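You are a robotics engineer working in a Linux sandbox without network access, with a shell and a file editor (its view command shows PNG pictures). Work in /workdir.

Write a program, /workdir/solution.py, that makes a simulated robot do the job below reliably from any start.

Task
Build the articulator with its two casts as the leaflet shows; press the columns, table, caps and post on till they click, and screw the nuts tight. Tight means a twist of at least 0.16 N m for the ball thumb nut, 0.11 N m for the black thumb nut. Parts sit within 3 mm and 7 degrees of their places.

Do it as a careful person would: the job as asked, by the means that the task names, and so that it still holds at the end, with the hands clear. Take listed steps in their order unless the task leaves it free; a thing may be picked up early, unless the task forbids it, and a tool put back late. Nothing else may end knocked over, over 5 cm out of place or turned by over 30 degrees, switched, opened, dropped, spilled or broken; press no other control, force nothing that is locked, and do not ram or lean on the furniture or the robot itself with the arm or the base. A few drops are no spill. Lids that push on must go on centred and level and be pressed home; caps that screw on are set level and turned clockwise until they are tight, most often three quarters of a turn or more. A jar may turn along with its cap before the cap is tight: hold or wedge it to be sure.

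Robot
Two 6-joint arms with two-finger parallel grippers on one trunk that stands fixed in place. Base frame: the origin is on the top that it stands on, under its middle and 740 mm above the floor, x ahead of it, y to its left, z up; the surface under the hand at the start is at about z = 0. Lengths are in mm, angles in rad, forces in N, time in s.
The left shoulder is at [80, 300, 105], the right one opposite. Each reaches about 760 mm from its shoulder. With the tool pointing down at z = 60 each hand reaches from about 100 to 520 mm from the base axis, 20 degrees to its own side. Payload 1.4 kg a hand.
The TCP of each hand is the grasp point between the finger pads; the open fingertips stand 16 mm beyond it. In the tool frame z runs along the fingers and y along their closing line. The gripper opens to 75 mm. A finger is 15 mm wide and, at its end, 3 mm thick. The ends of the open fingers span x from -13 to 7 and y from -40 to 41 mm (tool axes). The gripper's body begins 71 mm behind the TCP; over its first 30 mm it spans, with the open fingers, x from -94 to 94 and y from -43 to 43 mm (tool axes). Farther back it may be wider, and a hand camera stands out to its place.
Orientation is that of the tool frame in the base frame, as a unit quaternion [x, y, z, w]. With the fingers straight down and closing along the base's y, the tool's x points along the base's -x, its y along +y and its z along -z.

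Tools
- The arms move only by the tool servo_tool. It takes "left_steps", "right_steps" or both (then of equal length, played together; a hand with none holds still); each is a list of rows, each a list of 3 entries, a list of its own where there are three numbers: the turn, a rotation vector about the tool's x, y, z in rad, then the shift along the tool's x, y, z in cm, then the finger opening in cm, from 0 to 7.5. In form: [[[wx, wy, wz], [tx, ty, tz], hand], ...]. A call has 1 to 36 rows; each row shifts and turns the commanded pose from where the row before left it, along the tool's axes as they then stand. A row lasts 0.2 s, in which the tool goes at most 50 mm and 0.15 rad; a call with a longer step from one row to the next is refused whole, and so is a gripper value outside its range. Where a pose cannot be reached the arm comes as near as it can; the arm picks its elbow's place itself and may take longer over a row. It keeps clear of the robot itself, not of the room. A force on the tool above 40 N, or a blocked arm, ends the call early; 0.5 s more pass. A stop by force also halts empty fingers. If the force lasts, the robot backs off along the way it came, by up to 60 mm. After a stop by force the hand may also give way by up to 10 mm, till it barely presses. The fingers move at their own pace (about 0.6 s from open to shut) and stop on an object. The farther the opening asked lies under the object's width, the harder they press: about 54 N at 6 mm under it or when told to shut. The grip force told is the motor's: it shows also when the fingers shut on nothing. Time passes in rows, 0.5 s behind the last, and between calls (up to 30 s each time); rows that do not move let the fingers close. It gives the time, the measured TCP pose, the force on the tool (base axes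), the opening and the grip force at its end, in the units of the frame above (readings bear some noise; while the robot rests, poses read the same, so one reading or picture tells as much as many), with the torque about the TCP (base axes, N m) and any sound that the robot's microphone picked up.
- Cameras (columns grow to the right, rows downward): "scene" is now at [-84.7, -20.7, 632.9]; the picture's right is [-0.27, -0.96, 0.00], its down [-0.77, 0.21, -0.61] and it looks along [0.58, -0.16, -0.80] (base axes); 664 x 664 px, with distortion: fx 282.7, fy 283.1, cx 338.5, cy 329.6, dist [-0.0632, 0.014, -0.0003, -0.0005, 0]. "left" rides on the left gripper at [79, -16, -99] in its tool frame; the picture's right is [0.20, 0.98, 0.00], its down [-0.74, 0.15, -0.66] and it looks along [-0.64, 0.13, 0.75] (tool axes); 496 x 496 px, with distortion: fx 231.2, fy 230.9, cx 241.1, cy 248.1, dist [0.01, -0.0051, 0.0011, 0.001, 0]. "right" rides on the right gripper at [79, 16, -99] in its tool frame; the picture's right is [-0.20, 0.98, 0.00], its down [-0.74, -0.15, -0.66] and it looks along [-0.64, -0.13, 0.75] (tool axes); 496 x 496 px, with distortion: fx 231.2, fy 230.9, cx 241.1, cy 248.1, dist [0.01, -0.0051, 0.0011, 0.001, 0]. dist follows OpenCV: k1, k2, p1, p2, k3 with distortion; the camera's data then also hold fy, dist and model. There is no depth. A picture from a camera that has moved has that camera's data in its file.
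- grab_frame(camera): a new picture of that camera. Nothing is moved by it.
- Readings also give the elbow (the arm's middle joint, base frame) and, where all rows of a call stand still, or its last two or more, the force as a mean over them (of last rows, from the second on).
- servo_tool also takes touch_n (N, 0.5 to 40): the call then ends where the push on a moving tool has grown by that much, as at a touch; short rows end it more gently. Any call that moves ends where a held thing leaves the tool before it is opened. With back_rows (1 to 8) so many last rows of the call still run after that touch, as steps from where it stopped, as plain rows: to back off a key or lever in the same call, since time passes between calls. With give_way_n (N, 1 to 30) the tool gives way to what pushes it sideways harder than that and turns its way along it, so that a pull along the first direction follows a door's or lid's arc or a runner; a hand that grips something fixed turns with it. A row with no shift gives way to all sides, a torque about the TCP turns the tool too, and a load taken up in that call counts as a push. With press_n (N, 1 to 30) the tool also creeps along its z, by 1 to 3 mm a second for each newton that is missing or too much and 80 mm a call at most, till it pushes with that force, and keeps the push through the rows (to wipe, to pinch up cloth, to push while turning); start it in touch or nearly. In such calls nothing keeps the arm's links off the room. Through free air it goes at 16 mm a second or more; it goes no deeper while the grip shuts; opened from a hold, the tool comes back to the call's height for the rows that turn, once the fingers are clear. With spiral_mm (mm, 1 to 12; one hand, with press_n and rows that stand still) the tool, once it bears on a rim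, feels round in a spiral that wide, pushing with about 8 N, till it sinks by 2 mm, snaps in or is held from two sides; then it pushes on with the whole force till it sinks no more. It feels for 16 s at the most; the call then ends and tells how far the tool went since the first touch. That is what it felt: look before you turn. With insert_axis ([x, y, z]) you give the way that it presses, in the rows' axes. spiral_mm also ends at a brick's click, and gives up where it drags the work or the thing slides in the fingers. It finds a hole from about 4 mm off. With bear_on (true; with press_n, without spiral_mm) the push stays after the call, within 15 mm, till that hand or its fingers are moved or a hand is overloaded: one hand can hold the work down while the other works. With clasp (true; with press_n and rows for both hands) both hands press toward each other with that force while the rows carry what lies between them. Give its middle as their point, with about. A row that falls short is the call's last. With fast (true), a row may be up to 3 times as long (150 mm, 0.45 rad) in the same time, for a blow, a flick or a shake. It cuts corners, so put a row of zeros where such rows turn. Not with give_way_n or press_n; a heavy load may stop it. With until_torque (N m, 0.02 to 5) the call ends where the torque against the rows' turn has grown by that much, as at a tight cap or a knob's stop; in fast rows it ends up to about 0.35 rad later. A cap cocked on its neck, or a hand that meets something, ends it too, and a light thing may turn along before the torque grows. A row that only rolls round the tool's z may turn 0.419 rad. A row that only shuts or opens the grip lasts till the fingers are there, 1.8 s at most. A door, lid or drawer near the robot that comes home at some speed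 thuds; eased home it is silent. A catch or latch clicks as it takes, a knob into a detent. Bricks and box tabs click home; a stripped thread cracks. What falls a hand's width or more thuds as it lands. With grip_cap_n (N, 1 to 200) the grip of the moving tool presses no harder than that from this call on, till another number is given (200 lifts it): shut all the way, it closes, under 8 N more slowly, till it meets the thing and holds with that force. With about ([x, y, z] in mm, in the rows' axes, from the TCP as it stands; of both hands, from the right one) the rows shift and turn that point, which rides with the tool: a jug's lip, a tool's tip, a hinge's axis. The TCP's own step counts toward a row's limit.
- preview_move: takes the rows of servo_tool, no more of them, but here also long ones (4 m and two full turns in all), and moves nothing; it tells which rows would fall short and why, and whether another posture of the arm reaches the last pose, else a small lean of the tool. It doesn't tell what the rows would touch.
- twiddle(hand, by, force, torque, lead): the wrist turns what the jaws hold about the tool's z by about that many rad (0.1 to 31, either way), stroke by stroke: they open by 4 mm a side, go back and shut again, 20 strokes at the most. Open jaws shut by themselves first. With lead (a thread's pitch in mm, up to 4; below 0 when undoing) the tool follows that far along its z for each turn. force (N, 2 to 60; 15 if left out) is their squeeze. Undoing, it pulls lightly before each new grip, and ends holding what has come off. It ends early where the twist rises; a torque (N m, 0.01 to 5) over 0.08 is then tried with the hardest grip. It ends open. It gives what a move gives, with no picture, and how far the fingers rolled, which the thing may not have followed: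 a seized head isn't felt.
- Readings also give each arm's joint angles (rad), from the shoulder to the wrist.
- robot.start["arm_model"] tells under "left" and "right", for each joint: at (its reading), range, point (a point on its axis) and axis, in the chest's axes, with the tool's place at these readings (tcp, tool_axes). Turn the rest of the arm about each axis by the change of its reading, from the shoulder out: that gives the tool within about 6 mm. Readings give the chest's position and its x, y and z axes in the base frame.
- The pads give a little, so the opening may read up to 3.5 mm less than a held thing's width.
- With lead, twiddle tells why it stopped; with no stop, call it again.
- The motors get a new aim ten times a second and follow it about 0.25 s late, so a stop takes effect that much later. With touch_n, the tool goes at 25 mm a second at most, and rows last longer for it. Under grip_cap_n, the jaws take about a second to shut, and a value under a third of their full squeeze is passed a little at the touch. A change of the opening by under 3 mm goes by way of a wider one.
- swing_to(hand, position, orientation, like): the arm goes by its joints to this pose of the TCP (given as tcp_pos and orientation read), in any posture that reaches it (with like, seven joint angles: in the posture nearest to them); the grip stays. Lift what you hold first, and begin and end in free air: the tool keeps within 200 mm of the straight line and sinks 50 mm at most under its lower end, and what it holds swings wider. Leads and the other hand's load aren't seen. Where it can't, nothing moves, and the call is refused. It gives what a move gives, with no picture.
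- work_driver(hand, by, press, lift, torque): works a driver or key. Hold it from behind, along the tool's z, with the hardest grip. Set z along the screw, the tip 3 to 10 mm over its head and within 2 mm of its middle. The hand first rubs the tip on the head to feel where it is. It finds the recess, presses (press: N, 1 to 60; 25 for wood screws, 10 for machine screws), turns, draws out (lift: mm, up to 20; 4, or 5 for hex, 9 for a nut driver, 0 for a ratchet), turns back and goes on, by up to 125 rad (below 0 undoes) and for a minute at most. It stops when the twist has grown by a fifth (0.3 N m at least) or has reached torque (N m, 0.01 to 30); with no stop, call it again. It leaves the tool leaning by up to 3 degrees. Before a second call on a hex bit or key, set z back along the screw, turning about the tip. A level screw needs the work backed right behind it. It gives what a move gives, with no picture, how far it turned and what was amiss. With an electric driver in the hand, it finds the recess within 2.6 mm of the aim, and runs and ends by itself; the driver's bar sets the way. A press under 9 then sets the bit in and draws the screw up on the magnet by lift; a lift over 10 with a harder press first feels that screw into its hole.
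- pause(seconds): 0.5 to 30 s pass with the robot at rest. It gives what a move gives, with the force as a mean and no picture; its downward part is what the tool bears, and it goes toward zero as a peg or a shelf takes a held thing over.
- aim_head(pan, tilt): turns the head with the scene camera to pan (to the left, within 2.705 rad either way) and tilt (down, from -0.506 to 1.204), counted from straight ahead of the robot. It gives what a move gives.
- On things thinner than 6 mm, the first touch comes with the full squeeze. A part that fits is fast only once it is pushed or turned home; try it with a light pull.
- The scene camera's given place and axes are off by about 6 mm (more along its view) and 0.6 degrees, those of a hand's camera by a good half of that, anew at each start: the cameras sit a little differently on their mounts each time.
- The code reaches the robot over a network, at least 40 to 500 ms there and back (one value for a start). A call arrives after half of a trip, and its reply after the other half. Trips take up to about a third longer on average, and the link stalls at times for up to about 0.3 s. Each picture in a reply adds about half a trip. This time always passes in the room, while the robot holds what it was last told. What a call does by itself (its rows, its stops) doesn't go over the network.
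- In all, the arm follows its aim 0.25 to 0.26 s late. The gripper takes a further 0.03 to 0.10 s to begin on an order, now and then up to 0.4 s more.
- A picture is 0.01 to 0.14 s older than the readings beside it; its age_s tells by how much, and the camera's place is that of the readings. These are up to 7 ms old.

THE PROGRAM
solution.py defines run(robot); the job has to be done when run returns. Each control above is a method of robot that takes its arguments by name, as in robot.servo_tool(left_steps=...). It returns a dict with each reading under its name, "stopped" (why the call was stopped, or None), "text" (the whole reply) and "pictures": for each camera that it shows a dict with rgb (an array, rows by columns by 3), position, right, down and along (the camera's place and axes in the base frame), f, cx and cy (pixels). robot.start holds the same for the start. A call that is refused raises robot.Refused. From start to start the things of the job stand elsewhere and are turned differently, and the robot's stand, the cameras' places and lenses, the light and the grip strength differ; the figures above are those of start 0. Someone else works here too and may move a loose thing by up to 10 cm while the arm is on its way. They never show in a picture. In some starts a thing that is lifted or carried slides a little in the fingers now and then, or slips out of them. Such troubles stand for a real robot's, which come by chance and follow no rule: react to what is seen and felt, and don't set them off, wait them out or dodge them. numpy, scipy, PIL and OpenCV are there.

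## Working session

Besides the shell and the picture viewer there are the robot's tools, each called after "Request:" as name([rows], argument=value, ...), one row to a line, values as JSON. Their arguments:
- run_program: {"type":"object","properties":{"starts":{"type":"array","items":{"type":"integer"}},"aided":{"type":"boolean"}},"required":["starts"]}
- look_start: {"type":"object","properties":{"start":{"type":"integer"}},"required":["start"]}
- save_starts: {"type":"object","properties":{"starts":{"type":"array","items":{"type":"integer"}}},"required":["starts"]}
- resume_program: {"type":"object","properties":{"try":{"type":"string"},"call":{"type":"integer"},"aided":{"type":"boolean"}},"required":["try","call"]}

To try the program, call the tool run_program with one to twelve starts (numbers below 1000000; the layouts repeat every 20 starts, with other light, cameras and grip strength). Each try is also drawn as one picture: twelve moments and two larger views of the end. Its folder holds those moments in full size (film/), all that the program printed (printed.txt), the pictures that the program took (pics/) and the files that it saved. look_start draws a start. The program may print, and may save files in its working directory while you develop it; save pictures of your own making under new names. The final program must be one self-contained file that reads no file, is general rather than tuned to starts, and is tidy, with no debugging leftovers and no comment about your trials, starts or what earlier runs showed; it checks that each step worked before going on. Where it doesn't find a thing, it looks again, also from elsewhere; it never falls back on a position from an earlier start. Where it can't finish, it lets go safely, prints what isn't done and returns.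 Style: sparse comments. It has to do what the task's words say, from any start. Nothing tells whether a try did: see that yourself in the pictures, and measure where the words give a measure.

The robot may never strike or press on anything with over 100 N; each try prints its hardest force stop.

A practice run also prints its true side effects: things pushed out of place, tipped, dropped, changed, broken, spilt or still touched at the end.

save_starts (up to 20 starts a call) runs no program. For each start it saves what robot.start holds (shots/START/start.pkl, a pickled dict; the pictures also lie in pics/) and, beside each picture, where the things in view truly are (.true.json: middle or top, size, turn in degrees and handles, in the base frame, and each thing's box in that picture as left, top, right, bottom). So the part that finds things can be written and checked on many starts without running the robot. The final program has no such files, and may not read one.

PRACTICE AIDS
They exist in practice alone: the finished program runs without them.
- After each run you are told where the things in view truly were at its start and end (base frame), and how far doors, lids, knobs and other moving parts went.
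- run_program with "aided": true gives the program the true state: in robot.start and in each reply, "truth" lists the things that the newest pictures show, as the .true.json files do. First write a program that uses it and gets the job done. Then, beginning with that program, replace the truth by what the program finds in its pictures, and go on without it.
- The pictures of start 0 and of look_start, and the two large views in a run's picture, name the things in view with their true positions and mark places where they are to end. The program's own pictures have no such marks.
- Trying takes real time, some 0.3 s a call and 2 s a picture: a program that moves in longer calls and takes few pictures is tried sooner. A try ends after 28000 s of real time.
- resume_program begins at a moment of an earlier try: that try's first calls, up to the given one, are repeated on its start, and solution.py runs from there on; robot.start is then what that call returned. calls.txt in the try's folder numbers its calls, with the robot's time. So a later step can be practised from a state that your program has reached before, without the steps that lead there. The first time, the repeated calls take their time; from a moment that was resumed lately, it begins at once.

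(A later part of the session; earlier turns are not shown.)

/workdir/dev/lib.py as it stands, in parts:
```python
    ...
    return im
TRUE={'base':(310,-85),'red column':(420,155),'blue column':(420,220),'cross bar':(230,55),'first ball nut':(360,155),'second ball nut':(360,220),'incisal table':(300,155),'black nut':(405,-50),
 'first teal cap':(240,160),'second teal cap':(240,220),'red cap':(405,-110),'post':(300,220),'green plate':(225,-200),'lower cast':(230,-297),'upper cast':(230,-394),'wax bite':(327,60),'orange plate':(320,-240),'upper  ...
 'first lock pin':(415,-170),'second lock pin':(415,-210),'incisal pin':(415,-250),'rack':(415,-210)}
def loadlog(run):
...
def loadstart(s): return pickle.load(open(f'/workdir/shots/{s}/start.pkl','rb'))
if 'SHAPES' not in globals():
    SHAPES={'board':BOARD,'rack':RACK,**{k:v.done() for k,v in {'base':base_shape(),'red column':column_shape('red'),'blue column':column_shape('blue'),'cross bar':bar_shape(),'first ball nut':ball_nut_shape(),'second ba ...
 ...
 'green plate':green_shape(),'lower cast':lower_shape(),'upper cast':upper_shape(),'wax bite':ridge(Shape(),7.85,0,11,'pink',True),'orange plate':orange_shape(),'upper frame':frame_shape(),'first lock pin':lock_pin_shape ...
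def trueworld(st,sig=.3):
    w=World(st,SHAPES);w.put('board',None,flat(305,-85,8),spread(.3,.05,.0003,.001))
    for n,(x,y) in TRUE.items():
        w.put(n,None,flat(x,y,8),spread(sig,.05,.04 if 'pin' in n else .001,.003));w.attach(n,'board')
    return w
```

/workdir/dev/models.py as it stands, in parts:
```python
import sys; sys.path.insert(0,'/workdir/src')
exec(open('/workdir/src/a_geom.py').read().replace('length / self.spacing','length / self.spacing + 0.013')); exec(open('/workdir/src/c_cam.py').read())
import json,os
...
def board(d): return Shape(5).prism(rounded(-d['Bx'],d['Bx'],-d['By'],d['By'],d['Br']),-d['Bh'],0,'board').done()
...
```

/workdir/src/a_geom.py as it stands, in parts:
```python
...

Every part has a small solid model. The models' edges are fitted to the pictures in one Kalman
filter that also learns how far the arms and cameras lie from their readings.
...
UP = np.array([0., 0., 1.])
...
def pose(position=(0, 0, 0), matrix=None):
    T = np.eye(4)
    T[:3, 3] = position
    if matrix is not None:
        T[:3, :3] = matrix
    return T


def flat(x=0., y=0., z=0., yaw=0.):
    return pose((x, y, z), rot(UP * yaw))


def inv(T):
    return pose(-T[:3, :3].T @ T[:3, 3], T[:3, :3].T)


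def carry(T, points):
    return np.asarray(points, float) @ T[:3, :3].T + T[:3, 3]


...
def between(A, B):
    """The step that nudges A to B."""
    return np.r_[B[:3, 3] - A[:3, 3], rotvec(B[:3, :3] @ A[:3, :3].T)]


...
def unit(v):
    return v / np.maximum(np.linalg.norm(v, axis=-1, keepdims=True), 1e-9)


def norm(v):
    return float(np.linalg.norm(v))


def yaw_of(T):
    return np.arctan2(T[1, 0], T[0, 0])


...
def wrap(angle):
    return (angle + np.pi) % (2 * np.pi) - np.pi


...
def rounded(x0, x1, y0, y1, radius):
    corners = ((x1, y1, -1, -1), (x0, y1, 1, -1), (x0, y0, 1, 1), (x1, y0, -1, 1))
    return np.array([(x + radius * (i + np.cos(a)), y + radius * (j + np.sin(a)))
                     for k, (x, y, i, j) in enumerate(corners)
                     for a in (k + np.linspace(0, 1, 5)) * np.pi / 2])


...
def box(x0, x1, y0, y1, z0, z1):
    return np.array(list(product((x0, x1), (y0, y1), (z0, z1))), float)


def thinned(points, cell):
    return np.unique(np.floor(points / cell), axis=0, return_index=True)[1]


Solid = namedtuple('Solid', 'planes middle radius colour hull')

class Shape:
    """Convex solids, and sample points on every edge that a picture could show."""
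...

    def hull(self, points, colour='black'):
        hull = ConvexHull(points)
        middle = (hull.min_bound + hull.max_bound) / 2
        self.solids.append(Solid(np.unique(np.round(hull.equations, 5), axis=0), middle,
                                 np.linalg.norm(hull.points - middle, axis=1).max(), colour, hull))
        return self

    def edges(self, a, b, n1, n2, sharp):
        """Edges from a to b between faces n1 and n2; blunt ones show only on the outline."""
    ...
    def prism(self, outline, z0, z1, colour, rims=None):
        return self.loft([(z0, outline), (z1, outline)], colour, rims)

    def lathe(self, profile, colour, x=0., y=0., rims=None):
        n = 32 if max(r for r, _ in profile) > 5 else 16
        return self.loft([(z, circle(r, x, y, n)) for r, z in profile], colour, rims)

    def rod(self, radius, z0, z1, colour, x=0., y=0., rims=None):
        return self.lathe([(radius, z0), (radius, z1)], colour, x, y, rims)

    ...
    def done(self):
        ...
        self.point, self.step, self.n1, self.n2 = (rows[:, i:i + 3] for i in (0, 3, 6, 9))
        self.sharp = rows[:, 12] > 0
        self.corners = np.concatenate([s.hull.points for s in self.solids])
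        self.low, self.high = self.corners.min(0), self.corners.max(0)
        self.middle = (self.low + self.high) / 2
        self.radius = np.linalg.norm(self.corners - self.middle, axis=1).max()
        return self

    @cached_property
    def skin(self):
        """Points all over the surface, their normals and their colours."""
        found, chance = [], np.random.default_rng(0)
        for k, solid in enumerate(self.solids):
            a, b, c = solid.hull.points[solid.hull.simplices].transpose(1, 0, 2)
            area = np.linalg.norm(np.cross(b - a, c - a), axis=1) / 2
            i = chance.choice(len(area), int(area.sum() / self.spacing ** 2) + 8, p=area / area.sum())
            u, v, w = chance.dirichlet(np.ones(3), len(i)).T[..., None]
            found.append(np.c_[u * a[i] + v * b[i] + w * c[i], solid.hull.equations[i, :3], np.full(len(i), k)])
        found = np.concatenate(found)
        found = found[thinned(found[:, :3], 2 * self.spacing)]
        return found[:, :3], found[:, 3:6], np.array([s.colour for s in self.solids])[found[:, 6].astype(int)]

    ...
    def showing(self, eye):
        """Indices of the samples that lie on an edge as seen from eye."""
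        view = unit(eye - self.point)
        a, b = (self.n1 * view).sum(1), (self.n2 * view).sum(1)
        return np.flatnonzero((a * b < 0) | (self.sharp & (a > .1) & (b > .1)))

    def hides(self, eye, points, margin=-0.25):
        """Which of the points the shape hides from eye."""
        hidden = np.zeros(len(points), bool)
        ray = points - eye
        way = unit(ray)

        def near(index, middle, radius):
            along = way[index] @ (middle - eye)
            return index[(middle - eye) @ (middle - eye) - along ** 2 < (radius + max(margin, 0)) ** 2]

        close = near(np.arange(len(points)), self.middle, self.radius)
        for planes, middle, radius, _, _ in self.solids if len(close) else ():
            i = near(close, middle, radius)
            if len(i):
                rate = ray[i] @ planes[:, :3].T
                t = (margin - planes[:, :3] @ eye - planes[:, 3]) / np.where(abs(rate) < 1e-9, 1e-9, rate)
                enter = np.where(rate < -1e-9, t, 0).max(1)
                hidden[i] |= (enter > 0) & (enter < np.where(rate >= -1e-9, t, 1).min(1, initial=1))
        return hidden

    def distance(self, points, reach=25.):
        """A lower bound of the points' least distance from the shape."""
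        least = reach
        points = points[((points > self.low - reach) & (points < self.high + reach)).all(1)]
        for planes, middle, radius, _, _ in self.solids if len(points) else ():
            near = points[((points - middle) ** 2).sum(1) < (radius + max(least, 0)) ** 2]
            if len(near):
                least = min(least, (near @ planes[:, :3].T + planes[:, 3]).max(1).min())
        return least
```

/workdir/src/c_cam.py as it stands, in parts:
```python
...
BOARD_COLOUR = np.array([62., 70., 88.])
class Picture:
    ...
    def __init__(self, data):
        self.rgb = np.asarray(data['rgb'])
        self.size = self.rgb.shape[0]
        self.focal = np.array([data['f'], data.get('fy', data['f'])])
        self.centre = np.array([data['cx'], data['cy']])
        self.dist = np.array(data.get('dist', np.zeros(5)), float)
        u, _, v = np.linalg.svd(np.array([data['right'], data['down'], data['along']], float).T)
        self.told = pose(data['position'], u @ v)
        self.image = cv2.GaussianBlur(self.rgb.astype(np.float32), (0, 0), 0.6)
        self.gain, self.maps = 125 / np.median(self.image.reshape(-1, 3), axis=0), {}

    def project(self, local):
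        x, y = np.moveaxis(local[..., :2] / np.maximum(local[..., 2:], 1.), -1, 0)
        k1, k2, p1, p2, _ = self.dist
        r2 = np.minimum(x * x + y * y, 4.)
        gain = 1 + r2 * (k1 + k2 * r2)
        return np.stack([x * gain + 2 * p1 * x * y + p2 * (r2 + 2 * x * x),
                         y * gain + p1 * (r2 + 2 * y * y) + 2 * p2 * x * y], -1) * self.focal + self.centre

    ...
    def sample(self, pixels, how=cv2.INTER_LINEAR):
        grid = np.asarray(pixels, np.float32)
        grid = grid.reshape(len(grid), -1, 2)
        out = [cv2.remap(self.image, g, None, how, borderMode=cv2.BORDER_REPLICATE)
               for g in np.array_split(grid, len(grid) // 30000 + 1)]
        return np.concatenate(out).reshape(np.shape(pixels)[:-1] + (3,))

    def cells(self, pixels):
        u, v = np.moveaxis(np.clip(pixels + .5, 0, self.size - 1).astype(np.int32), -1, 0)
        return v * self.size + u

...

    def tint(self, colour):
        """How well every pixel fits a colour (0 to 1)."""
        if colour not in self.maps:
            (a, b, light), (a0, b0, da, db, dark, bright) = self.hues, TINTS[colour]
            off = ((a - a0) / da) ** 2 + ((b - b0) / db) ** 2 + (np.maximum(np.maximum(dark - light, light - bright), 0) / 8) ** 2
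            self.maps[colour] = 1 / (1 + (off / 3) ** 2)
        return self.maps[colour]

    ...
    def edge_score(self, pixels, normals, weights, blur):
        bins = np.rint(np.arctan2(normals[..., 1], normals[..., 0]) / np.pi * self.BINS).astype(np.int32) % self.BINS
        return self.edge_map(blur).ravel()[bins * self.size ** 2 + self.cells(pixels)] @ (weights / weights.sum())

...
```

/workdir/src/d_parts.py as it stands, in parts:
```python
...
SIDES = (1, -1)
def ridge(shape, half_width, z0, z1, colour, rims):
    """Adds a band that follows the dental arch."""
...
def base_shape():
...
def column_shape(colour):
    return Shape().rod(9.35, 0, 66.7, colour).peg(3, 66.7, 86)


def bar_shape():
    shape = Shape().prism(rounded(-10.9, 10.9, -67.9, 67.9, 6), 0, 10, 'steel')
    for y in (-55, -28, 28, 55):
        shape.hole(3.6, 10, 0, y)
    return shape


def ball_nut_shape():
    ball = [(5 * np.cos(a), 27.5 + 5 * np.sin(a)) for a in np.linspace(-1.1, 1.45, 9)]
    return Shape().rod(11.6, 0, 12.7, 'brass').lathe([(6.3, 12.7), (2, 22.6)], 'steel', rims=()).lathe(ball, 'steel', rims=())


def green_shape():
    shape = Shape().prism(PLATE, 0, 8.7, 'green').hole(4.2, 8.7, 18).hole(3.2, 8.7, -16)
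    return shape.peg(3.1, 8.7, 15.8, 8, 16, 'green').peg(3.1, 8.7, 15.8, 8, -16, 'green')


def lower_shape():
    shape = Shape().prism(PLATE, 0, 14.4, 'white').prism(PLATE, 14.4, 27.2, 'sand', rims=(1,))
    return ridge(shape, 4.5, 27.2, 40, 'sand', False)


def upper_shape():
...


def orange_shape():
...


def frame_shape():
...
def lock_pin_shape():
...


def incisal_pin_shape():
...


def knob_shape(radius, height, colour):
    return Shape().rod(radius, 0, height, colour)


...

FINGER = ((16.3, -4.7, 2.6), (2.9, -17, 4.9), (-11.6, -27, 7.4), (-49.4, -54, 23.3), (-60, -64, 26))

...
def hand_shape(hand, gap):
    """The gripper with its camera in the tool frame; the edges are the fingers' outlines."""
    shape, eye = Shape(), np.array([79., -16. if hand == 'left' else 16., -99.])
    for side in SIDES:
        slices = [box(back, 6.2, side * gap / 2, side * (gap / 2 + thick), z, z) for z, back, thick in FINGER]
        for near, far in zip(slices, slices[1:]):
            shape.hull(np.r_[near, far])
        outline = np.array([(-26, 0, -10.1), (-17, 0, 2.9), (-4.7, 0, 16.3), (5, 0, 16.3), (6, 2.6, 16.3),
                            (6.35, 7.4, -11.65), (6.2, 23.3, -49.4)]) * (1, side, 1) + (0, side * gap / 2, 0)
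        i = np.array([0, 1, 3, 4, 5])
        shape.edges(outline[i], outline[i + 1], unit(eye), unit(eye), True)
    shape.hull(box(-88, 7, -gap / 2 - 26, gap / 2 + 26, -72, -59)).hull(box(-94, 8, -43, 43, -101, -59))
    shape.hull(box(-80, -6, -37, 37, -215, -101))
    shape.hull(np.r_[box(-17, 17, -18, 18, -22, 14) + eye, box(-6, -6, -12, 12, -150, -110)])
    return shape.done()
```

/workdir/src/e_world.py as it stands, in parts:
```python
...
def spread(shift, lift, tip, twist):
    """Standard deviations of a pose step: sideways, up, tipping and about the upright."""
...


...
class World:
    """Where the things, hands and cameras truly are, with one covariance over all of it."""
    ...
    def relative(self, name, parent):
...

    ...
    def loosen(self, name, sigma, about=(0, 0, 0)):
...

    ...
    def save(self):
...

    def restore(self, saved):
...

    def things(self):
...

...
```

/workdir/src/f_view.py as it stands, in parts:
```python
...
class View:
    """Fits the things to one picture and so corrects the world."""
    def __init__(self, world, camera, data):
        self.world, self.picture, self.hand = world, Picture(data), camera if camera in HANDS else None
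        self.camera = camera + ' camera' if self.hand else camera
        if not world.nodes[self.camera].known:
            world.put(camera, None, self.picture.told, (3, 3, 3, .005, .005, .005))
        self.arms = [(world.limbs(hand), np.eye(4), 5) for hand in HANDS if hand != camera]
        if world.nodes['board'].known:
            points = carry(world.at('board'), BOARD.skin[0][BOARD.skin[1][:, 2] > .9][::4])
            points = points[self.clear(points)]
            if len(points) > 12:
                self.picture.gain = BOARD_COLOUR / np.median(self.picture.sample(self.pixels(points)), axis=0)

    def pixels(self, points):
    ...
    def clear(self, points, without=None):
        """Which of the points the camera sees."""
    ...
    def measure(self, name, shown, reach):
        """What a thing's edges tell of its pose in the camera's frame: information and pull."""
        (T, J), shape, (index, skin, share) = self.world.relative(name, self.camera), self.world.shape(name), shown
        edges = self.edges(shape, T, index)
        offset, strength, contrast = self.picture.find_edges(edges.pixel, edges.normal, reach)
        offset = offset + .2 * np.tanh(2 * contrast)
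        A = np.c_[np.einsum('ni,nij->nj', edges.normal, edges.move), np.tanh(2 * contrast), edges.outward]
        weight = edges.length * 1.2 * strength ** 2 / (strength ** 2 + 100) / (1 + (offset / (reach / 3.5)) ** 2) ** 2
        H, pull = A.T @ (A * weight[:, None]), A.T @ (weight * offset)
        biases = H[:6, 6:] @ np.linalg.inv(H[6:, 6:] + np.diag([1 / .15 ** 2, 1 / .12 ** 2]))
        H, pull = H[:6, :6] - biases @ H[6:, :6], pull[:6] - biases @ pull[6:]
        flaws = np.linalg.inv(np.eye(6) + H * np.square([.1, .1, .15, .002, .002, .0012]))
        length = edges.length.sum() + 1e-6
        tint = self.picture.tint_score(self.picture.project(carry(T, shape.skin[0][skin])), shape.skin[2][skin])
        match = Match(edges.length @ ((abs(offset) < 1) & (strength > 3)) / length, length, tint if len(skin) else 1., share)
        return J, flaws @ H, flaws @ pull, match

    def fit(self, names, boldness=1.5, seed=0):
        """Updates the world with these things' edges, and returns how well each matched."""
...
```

```bash
cd /workdir/src; python3 - <<'E'
s=open('a_geom.py').read()
s=s.replace('''        found = found[thinned(found[:, :3], 2 * self.spacing)]
''','''        for solid in self.solids:
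            found = found[((found[:, :3] + .3 * found[:, 3:6]) @ solid.planes[:, :3].T + solid.planes[:, 3]).max(1) > 0]
        found = found[thinned(found[:, :3], 2 * self.spacing)]
''')
s=s.replace('''    def hull(self, points, colour='black'):
        hull = ConvexHull(points)
        middle = (hull.min_bound + hull.max_bound) / 2
        self.solids.append(Solid(np.unique(np.round(hull.equations, 5), axis=0), middle,
                                 np.linalg.norm(hull.points - middle, axis=1).max(), colour, hull))
''','''    def hull(self, points, colour='black', pad=0.):
        """A convex solid; pad is the room that it wants around it."""
        hull = ConvexHull(points)
        middle = (hull.min_bound + hull.max_bound) / 2
        self.solids.append(Solid(np.unique(np.round(hull.equations, 5), axis=0), middle,
                                 np.linalg.norm(hull.points - middle, axis=1).max(), colour, hull, pad))
''').replace("'planes middle radius colour hull'","'planes middle radius colour hull pad'").replace("for planes, middle, radius, _, _ in self.solids if len(close)","for planes, middle, radius, *_ in self.solids if len(close)")
a=s.index("    def distance(")
s=s[:a]+'''    def distance(self, points, reach=25.):
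        """A lower bound of the points' least distance from the padded shape."""
        least = reach
        points = points[((points > self.low - reach - 10) & (points < self.high + reach + 10)).all(1)]
        for solid in self.solids if len(points) else ():
            near = points[((points - solid.middle) ** 2).sum(1) < (solid.radius + solid.pad + max(least, 0)) ** 2]
            if len(near):
                least = min(least, (near @ solid.planes[:, :3].T + solid.planes[:, 3]).max(1).min() - solid.pad)
        return least
'''
open('a_geom.py','w').write(s)

s=open('d_parts.py').read()
a=s.index("def ball_nut_shape");b=s.index("def green_shape")
s=s[:a]+'''def ball_nut_shape():
    ball = [(5 * np.cos(a), 27.5 + 5 * np.sin(a)) for a in np.linspace(-1, 1.45, 9)]
    shape = Shape().rod(11.65, 0, 12.7, 'brass').lathe([(5.4, 12.7), (2.9, 16)], 'steel', rims=(0,))
    return shape.rod(2.8, 16, 23.3, 'steel', rims=()).lathe(ball, 'steel', rims=())


'''+s[b:]
a=s.index("def knob_shape");b=s.index("FINGER = ")
s=s[:a]+'''def knob_shape(radius, height, colour, chamfer=.05):
    return Shape().lathe([(radius, 0), (radius, height - chamfer), (radius - chamfer, height)], colour, rims=(0, 2))


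# A grip is its middle (x, y), the heights that the pads may cover, the closing direction (None: any) and the width.
Grip = namedtuple('Grip', 'x y low high way width')
# A part sits at seat on another, meets it depth mm earlier, and looks the same in so many turns (0: round).
Part = namedtuple('Part', 'shape on seat depth joint turns grips')


def round_part(shape, on, seat, depth, joint, low, high, width):
    return Part(shape.done(), on, seat, depth, joint, 0, [Grip(0, 0, low, high, None, width)])


def plate_part(shape, on, seat, depth, low, high):
    return Part(shape.done(), on, seat, depth, 'rest', 1, [Grip(8, 0, low, high, np.pi / 2, 63.8), Grip(0, 0, low, high, 0, 55)])


PARTS = {
    'red column': round_part(column_shape('red'), 'base', (0, 55, 17.6), 13.5, 'click', 40, 66, 18.8),
    'blue column': round_part(column_shape('blue'), 'base', (0, -55, 17.6), 13.5, 'click', 40, 66, 18.8),
    'cross bar': Part(bar_shape().done(), 'base', (0, 0, 84.4), 19.3, 'rest', 2, [Grip(0, 0, 1.8, 10, 0, 22)]),
    'left ball nut': round_part(ball_nut_shape(), 'red column', (0, 0, 76.8), 9.2, 'screw', 2.5, 12.5, 23.3),
    'right ball nut': round_part(ball_nut_shape(), 'blue column', (0, 0, 76.8), 9.2, 'screw', 2.5, 12.5, 23.3),
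    'green plate': plate_part(green_shape(), 'base', (-60, 0, 17.6), 7.5, 1.8, 8.7),
    'incisal table': round_part(knob_shape(15.9, 11.8, 'black', 1), 'base', (-118, 0, 17.6), 8.5, 'click', 2, 11, 32),
    'lower cast': plate_part(lower_shape(), 'green plate', (0, 0, 8.8), 7.2, 12, 27),
    'wax bite': Part(ridge(Shape(), 7.85, 0, 11, 'pink', True).done(), 'lower cast', (-1.5, 0, 36), 4, 'rest', 1,
                     [Grip(8, 19.4 * side, 2, 11, 1.924 * side, 15.8) for side in SIDES]),
    'upper cast': plate_part(upper_shape(), 'lower cast', (0, 0, 43), 4, 22, 39),
    'orange plate': plate_part(orange_shape(), 'upper cast', (0, 0, 39.7), 7.4, 1.8, 8.7),
    'upper frame': Part(frame_shape().done(), 'base', (0, 0, 118), 18, 'rest', 1, [Grip(-36, 0, 2, 10, np.pi / 2, 41)]),
    'black nut': round_part(knob_shape(14.6, 13.7, 'black', .75), 'orange plate', (-5.8, 0, 18.7), 8.3, 'screw', 2.5, 13, 29.3),
    'post': round_part(knob_shape(7.47, 32.9, 'white'), 'upper frame', (0, 0, 10), 8, 'click', 14, 32, 15),
    'left teal cap': round_part(knob_shape(11.05, 11.9, 'teal', .65), 'upper frame', (0, 55, 16.5), 8, 'click', 2, 11, 22.3),
    'right teal cap': round_part(knob_shape(11.05, 11.9, 'teal', .65), 'upper frame', (0, -55, 16.5), 8, 'click', 2, 11, 22.3),
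    'incisal pin': round_part(incisal_pin_shape(), 'upper frame', (-118, 0, -88.4), 98.4, 'pin', 105, 122, 13.8),
    'left lock pin': round_part(lock_pin_shape(), 'upper frame', (0, 28, -31), 41, 'pin', 44, 57, 13.8),
    'right lock pin': round_part(lock_pin_shape(), 'upper frame', (0, -28, -31), 41, 'pin', 44, 57, 13.8),
    'red cap': round_part(knob_shape(8.87, 11.9, 'red'), 'incisal pin', (0, 0, 122), 8, 'click', 2, 11, 17.8),
}
BOARD = Shape(5).prism(rounded(-149.6, 149.6, -349.6, 349.6, 12), -8, 0, 'board').done()
SHAPES = {'board': BOARD, 'base': base_shape().done(), 'rack': Shape().prism(rounded(-12, 12, -55, 55, 3.3), 0, 34, 'wood').done(),
          **{name: part.shape for name, part in PARTS.items()}}
TURNS = {'board': 2, 'base': 1, 'rack': 2, **{name: part.turns for name, part in PARTS.items()}}
PINS = [name for name, part in PARTS.items() if part.joint == 'pin']
RACK_HOLES = (-40, 0, 40)

'''+s[b:]
s=s.replace('''        for near, far in zip(slices, slices[1:]):
            shape.hull(np.r_[near, far])
''','''        for near, far, pad in zip(slices, slices[1:], (0, 1.5, 2.5, 4)):
            shape.hull(np.r_[near, far], pad=pad)
''').replace('''    shape.hull(box(-88, 7, -gap / 2 - 26, gap / 2 + 26, -72, -59)).hull(box(-94, 8, -43, 43, -101, -59))
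    shape.hull(box(-80, -6, -37, 37, -215, -101))
    shape.hull(np.r_[box(-17, 17, -18, 18, -22, 14) + eye, box(-6, -6, -12, 12, -150, -110)])
''','''    shape.hull(box(-88, 7, -gap / 2 - 26, gap / 2 + 26, -72, -59), pad=4).hull(box(-94, 8, -43, 43, -101, -59), pad=4)
    shape.hull(box(-80, -6, -37, 37, -215, -101), pad=8)
    shape.hull(np.r_[box(-17, 17, -18, 18, -22, 14) + eye, box(-6, -6, -12, 12, -150, -110)], pad=8)
''')
open('d_parts.py','w').write(s)

s=open('f_view.py').read()
s=s.replace("        flaws = np.linalg.inv(np.eye(6) + H * np.square([.1, .1, .15, .002, .002, .0012]))\n","        grain = .25 * norm(carry(T, shape.middle)) / self.picture.focal[0]\n        flaws = np.linalg.inv(np.eye(6) + H * np.square(np.r_[[grain] * 3, [.001 + .5 * grain / shape.radius] * 3]))\n")
s+='''
    def guesses(self, name, rest, floor, spots):
        """Likely poses of a thing that rests on the floor, by its main colour and its upper edges."""
        shape, picture = self.world.shape(name), self.picture
        points, upward = carry(rest, shape.skin[0]), shape.skin[1] @ rest[2, :3] > .5
        colours, counts = np.unique(shape.skin[2][upward], return_counts=True)
        colour = colours[counts.argmax()]
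        core = points[shape.skin[2] == colour]
        core = core[np.random.default_rng(0).permutation(len(core))[:36]]
        anchor = core[np.linalg.norm(core - core.mean(0), axis=1).argmin()]
        rim = shape.showing(carry(inv(rest), (0, 0, 1e4)))
        rim = rim[np.random.default_rng(0).permutation(len(rim))[:90]]
        rim, along = carry(rest, shape.point[rim]), unit(shape.step[rim]) @ rest[:3, :3].T
        if TURNS[name] == 0 and abs(rest[2, 2]) > .9:
            anchor, yaws = np.array([0, 0, core[:, 2].mean()]), [0.]
        else:
            yaws = np.arange(0, 2 * np.pi / max(TURNS[name], 1), min(4.5 / shape.radius, .25) if name != 'board' else .03)
        marks = carry(floor, spots + anchor * UP)
        keep = np.flatnonzero(picture.tint(colour)[picture.cells(self.pixels(marks))] > (.3 if yaws[-1] else .1))
        spots = spots[keep[self.clear(marks[keep])]]
        seen_from, found = inv(self.world.at(self.camera)) @ floor, []
        spots_seen = carry(seen_from, spots).astype(np.float32)
        for yaw in yaws if len(spots) else ():
            swing = flat(yaw=yaw) @ pose(anchor * (-1, -1, 0))

            def pixels(local, where):
                offsets = carry(swing, local) @ seen_from[:3, :3].T
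                return picture.project(spots_seen[where, None] + offsets.astype(np.float32))

            tint = picture.tint(colour)[picture.cells(pixels(core, slice(None)))].mean(1)
            top = np.argsort(-tint)[:600]
            ends = pixels(rim, top)
            normals = (pixels(rim + along, top) - ends)[..., ::-1] * (1, -1)
            score = tint[top] * (picture.edge_score(ends, normals, np.ones(len(rim)), 3) + .1)
            found += [(score[k], pose(spots[top[k]]) @ swing @ rest) for k in np.argsort(-score)[:60]]
        return found

    def spots(self, name):
        """The floor that a thing may rest on, and places all over it."""
        if name == 'board':
            return flat(z=8), np.array(list(product(range(150, 560, 8), range(-400, 400, 8), (0.,))))
        grid = np.array(list(product(range(-210, 211, 4), range(-410, 411, 4), (0.,))))
        grid[(abs(grid[:, :2]) > BOARD.high[:2]).any(1), 2] = BOARD.low[2]
        return self.world.at('board'), grid

    def crowded(self, name, T):
        """Whether another thing already takes up that place."""
        world, points = self.world, carry(T, self.world.shape(name).cloud)
        return any(world.shape(other).distance(carry(inv(world.at(other)), points), 1) < -3
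                   for other in world.things() if other not in (name, 'board'))

    def candidates(self, name):
        world = self.world
        if name in PINS and world.nodes['rack'].known:
            holes = [flat(0, y) for y in RACK_HOLES]
            taken = [world.relative(pin, 'rack')[0][:3, 3] for pin in PINS if world.nodes[pin].known]
            yield from (('rack', T, spread(.3, .2, .03, 0)) for T in holes if all(norm(p - T[:3, 3]) > 12 for p in taken))
        if name in PINS:
            return
        floor, spots = self.spots(name)
        found, tried = sorted(self.guesses(name, np.eye(4), floor, spots), key=lambda guess: -guess[0]), []
        for score, T in found:
            if len(tried) == 4 or score < max(.6 * found[0][0], .15):
                return
            steps = [between(T, other) for other in tried]
            if all(norm(step[:3]) + norm(step[3:]) * world.shape(name).radius > 14 for step in steps):
                if name == 'board':
                    yield None, floor @ T, spread(8, 1, .003, .03)
                elif not self.crowded(name, floor @ T):
                    yield 'board', T, spread(3, .05, .001, min(3 / world.shape(name).radius, .15) * bool(TURNS[name]))
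                else:
                    continue
                tried.append(T)

    def find(self, names):
        """Looks all over the picture for things that are missing. Of things that look alike, the best
        match is settled first."""
        world, names = self.world, list(names)
        while names:
            before, best = world.save(), None
            for name in names:
                for parent, local, sigma in list(self.candidates(name)):
                    world.put(name, parent, local, sigma)
                    if parent == 'rack':
                        world.loosen(name, spread(0, 0, .025, 0), (0, 0, 20))
                    match = self.fit([name]).get(name)
                    if match and match.edge > .6 and match.tint > .45 and match.share > .45 and not self.crowded(name, world.at(name)):
                        score = match.edge + .5 * match.tint + .3 * match.share
                        if best is None or score > best[0]:
                            best = score, name, world.save(), match
                    world.restore(before)
            if best is None:
                return
            world.restore(best[2])
            names.remove(best[1])
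            self.matches[best[1]] = best[3]
'''
s=s.replace("        self.camera = camera + ' camera' if self.hand else camera\n","        self.camera, self.matches = camera + ' camera' if self.hand else camera, {}\n")
s=s.replace('''        if world.nodes['board'].known:
            points = carry(world.at('board'), BOARD.skin[0][BOARD.skin[1][:, 2] > .9][::4])
            points = points[self.clear(points)]
            if len(points) > 12:
                self.picture.gain = BOARD_COLOUR / np.median(self.picture.sample(self.pixels(points)), axis=0)
''','''        self.balance()

    def balance(self):
        """Sets the picture's colours right by the board."""
        if self.world.nodes['board'].known:
            points = carry(self.world.at('board'), BOARD.skin[0][BOARD.skin[1][:, 2] > .9][::4])
            points = points[self.clear(points)]
            if len(points) > 12:
                self.picture.balance(BOARD_COLOUR / np.median(self.picture.sample(self.pixels(points)), axis=0))
''')
s=s.replace("for other in world.things() if other not in (name, 'board'))","for other in world.things() if other not in (name, 'board', world.nodes[name].parent))")
open('f_view.py','w').write(s)
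s=open('c_cam.py').read()
s=s.replace("        self.gain, self.maps = 125 / np.median(self.image.reshape(-1, 3), axis=0), {}\n","        self.balance(np.array([128, 130, 134]) / np.median(self.image[::4, ::4].reshape(-1, 3), axis=0))\n")
a=s.index("    @cached_property\n    def hues");b=s.index("    def tint(")
s=s[:a]+'''    def balance(self, gain):
        r, g, b = (self.image * gain.astype(np.float32)).reshape(-1, 3).T
        total = r + g + b
        self.hues, self.maps = (100 * (r - g) / (total + 30), 50 * (r + g - 2 * b) / (total + 30), total / 3), {}

'''+s[b:]
open('c_cam.py','w').write(s)
s=open('../dev/lib.py').read()
a=s.index("if 'SHAPES' not in");b=s.index("def trueworld")
s=(s[:a]+s[b:]).replace("'first ","'left ").replace("'second ","'right ")
open('../dev/lib.py','w').write(s)
E
cd ../dev; cat > t9.py <<'E'
from lib import *
GROUPS=[['board'],['base'],['red column'],['blue column'],['rack'],['green plate'],['orange plate'],['lower cast'],['upper cast'],['wax bite'],['upper frame'],['cross bar'],['incisal table','black nut'],['left teal cap'],['right teal cap'],['red cap'],['left ball nut'],['right ball nut'],['left lock pin'],['right lock pin'],['incisal pin'],['post']]
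for s in eval(sys.argv[1]):
    st=loadstart(s);w=World(st,SHAPES);v=View(w,'scene',st['pictures']['scene']);t=time.time();ts=[]
    for g in GROUPS:
        t0=time.time();v.find(g);ts.append(round(time.time()-t0,1))
        if g==['board']: v.balance()
    out=[]
    B=flat(305,-85,8)@inv(w.at('board'))
    if B[0,0]<0: B=flat(305,-85,8,np.pi)@inv(w.at('board'))
    for n in TRUE:
        if not w.nodes[n].known: out.append(n+' --');continue
        T=B@w.at(n);e=min(norm(T[:2,3]-TRUE[m]) for m in TRUE if m.split()[-2:]==n.split()[-2:]);y=np.degrees(wrap(yaw_of(T)*TURNS[n])/max(TURNS[n],1))
        if e>3 or abs(y)>5: out.append(f'{n} {e:.0f}mm {y:.0f}d {np.round(v.matches[n],2)}')
    print(s,w.at('board')[:3,3].round(),round(time.time()-t),out)
print(ts,{k:np.round(m,2).tolist() for k,m in v.matches.items()})
E
python3 t9.py "range(8)"
```

```text
0 [313. -90.   8.] 38 ['cross bar --', 'post --', 'green plate 3mm -6d [  0.95 141.66   0.9    1.  ]', 'upper cast --', 'wax bite 1mm 5d [  0.86 106.97   0.87   1.  ]', 'orange plate 2mm -7d [  0.81 132.41   0.77   1.  ]', 'upper frame 249mm -175d [  0.72 320.61   0.78   0.94]', 'incisal pin --']
1 [302. -58.   8.] 36 ['base 23mm -0d [  0.91 597.38   0.9    0.95]', 'red column 22mm 0d [ 0.99 83.95  0.7   0.98]', 'blue column 21mm 0d [ 0.99 87.19  0.86  0.98]', 'cross bar 303mm -23d [  0.63 200.78   0.97   1.  ]', 'left ball nut 22mm 0d [ 0.86 75.4   0.75  0.84]', 'right ball nut 21mm 0d [ 0.83 77.6   0.7   0.84]', 'incisal table 22mm 0d [ 0.98 92.6   0.8   1.  ]', 'black nut 22mm 0d [ 0.97 72.94  0.81  1.  ]', 'left teal cap 22mm 0d [ 0.97 71.57  0.9   1.  ]', 'right teal cap 22mm 0d [ 0.97 73.22  0.9   1.  ]', 'red cap 22mm 0d [ 0.99 46.5   0.75  1.  ]', 'post --', 'green plate 22mm 0d [  0.99 159.08   0.9    1.  ]', 'lower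 cast 23mm -1d [  0.99 127.02   0.94   0.57]', 'upper cast --', 'wax bite 22mm -0d [  0.94 113.83   0.87   1.  ]', 'orange plate 22mm -0d [  0.84 146.36   0.74   1.  ]', 'upper frame --', 'left lock pin 17mm 0d [ 0.94 32.57  0.83  0.55]', 'right lock pin 23mm 0d [ 0.96 27.97  0.82  0.48]', 'incisal pin --', 'rack 23mm -0d [  0.99 160.92   0.75   0.97]']
2 [311.  19.   8.] 39 ['base 97mm -0d [  0.84 513.07   0.88   0.95]', 'red column 98mm 0d [ 0.98 78.24  0.6   0.98]', 'blue column 99mm 0d [ 0.99 79.84  0.84  0.98]', 'cross bar 363mm -21d [  0.63 137.69   0.99   0.72]', 'left ball nut 102mm 0d [ 0.62 64.73  0.68  0.87]', 'right ball nut --', 'incisal table 318mm 0d [ 0.97 64.68  0.61  1.  ]', 'black nut 151mm 0d [ 0.95 73.19  0.85  1.  ]', 'left teal cap 39mm 0d [ 0.98 59.33  0.94  1.  ]', 'right teal cap 99mm 0d [ 0.96 58.58  0.94  1.  ]', 'red cap 95mm 0d [ 0.99 39.43  0.71  1.  ]', 'post --', 'green plate 94mm 1d [  1.   135.69   0.85   1.  ]', 'lower cast 93mm -4d [  0.96 141.73   0.91   0.77]', 'upper cast 367mm 43d [  0.63 138.32   0.92   0.81]', 'wax bite 98mm -0d [ 0.94 96.53  0.81  1.  ]', 'orange plate 94mm -0d [  0.86 130.31   0.86   1.  ]', 'upper frame --', 'left lock pin 55mm 0d [ 0.97 30.79  0.71  0.57]', 'right lock pin --', 'incisal pin --', 'rack 95mm 0d [  0.96 152.28   0.8    1.  ]']
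3 [300. -50.   8.] 30 ['base 23mm 0d [  0.88 602.49   0.87   0.95]', 'red column 22mm 0d [ 0.98 85.52  0.64  0.98]', 'blue column 22mm 0d [ 0.97 88.8   0.83  0.98]', 'cross bar --', 'left ball nut 22mm 0d [ 0.81 78.02  0.75  0.84]', 'right ball nut 22mm 0d [ 0.8  75.97  0.76  0.84]', 'incisal table 22mm 0d [ 0.97 92.8   0.7   1.  ]', 'black nut 23mm 0d [ 0.97 74.09  0.73  1.  ]', 'left teal cap 22mm 0d [ 0.96 71.46  0.93  1.  ]', 'right teal cap 22mm 0d [ 0.95 72.9   0.91  1.  ]', 'red cap 22mm 0d [ 1.   47.32  0.73  1.  ]', 'post --', 'green plate 23mm 0d [  0.98 160.22   0.87   1.  ]', 'lower cast 24mm -0d [  0.94 151.28   0.92   0.7 ]', 'upper cast --', 'wax bite 22mm 0d [  0.92 114.45   0.88   1.  ]', 'orange plate 23mm 0d [  0.81 148.84   0.79   1.  ]', 'upper frame 39mm 0d [  0.62 323.94   0.84   0.69]', 'left lock pin 17mm 0d [ 0.93 33.32  0.78  0.55]', 'right lock pin 23mm 0d [ 0.84 26.97  0.8   0.46]', 'incisal pin --', 'rack 23mm -0d [  0.97 169.57   0.84   1.  ]']
4 [302.  13.   8.] 35 ['base 88mm -0d [  0.85 550.54   0.89   0.95]', 'red column 87mm 0d [ 0.98 84.44  0.63  0.98]', 'blue column 87mm 0d [ 0.97 86.96  0.8   0.98]', 'cross bar 343mm -20d [  0.6  113.64   1.     0.57]', 'left ball nut --', 'right ball nut --', 'incisal table 87mm 0d [ 0.97 83.58  0.74  1.  ]', 'black nut 88mm 0d [ 0.98 67.19  0.73  1.  ]', 'left teal cap 87mm 0d [ 0.96 62.97  0.94  1.  ]', 'right teal cap 27mm 0d [ 0.96 63.8   0.91  1.  ]', 'red cap 89mm 0d [ 0.99 42.54  0.75  1.  ]', 'post --', 'green plate 88mm -0d [  0.99 145.     0.89   1.  ]', 'lower cast 89mm -1d [  0.94 136.86   0.93   0.69]', 'upper cast 401mm 178d [  0.63 148.31   0.91   0.79]', 'wax bite 87mm -3d [  0.91 104.38   0.85   1.  ]', 'orange plate 88mm -3d [  0.8  146.54   0.83   1.  ]', 'upper frame --', 'left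 lock pin 48mm 0d [ 0.95 33.28  0.77  0.57]', 'right lock pin 88mm 0d [ 0.9  27.76  0.84  0.47]', 'incisal pin --', 'rack 88mm -0d [  0.95 163.87   0.85   1.  ]']
5 [306.   4.   8.] 32 ['base 88mm 0d [  0.84 528.95   0.88   0.95]', 'red column 90mm 0d [ 0.98 78.21  0.66  0.98]', 'blue column 91mm 0d [ 0.97 80.05  0.82  0.98]', 'cross bar 360mm -27d [  0.61 181.14   0.97   0.99]', 'left ball nut 25mm 0d [ 0.84 69.71  0.69  0.85]', 'right ball nut 90mm 0d [ 0.8  67.24  0.69  0.84]', 'incisal table 90mm 0d [ 0.97 81.04  0.85  1.  ]', 'black nut 89mm 0d [ 0.99 63.21  0.81  1.  ]', 'left teal cap 90mm 0d [ 0.96 61.7   0.94  1.  ]', 'right teal cap 31mm 0d [ 0.96 62.78  0.94  1.  ]', 'red cap 89mm 0d [ 1.   41.1   0.67  1.  ]', 'post 97mm 0d [ 0.63 49.59  0.99  1.  ]', 'green plate 88mm 0d [  0.99 139.56   0.87   1.  ]', 'lower cast 87mm -4d [  0.97 113.89   0.93   0.6 ]', 'upper cast --', 'wax bite 90mm -1d [  0.92 100.32   0.83   1.  ]', 'orange plate 88mm -0d [  0.76 131.98   0.82   1.  ]', 'upper frame 96mm -2d [  0.82 253.09   0.94   0.63]', 'left lock pin 89mm 0d [ 0.96 25.66  0.79  0.47]', 'right lock pin 49mm 0d [ 0.94 30.69  0.74  0.57]', 'incisal pin --', 'rack 89mm -0d [  0.98 152.67   0.83   1.  ]']
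6 [309. -81.   8.] 34 ['cross bar --', 'post 380mm 0d [ 0.79 46.08  1.    1.  ]', 'upper cast --', 'upper frame --', 'right lock pin --', 'incisal pin --']
7 [303. -76.   9.] 37 ['red column 3mm 0d [ 0.96 80.67  0.71  0.98]', 'blue column 4mm 0d [ 0.98 82.93  0.85  0.98]', 'cross bar --', 'post --', 'lower cast 3mm -0d [  0.96 130.3    0.94   0.63]', 'upper cast --', 'upper frame --', 'left lock pin 4mm 0d [ 0.95 32.28  0.78  0.56]', 'right lock pin 4mm 0d [ 0.91 27.95  0.81  0.49]', 'incisal pin --', 'rack 4mm -0d [  0.97 161.38   0.83   1.  ]']
[4.1, 6.8, 0.3, 0.3, 1.4, 0.9, 1.1, 1.5, 4.0, 0.9, 8.5, 3.4, 1.5, 0.4, 0.2, 0.2, 0.6, 0.5, 0.2, 0.1, 0.0, 0.6] {'board': [0.97, 907.94, 1.0, 0.79], 'base': [0.88, 559.46, 0.88, 0.95], 'red column': [0.96, 80.67, 0.71, 0.98], 'blue column': [0.98, 82.93, 0.85, 0.98], 'rack': [0.97, 161.38, 0.83, 1.0], 'green plate': [0.99, 149.07, 0.89, 1.0], 'orange plate': [0.89, 140.33, 0.79, 1.0], 'lower cast': [0.96, 130.3, 0.94, 0.63], 'wax bite': [0.98, 105.29, 0.87, 1.0], 'incisal table': [0.97, 84.73, 0.68, 1.0], 'black nut': [0.97, 67.41, 0.66, 1.0], 'left teal cap': [0.96, 64.69, 0.91, 1.0], 'right teal cap': [0.97, 65.62, 0.88, 1.0], 'red cap': [1.0, 43.25, 0.82, 1.0], 'left ball nut': [0.86, 70.51, 0.74, 0.84], 'right ball nut': [0.83, 72.39, 0.76, 0.85], 'left lock pin': [0.95, 32.28, 0.78, 0.56], 'right lock pin': [0.91, 27.95, 0.81, 0.49]}
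```

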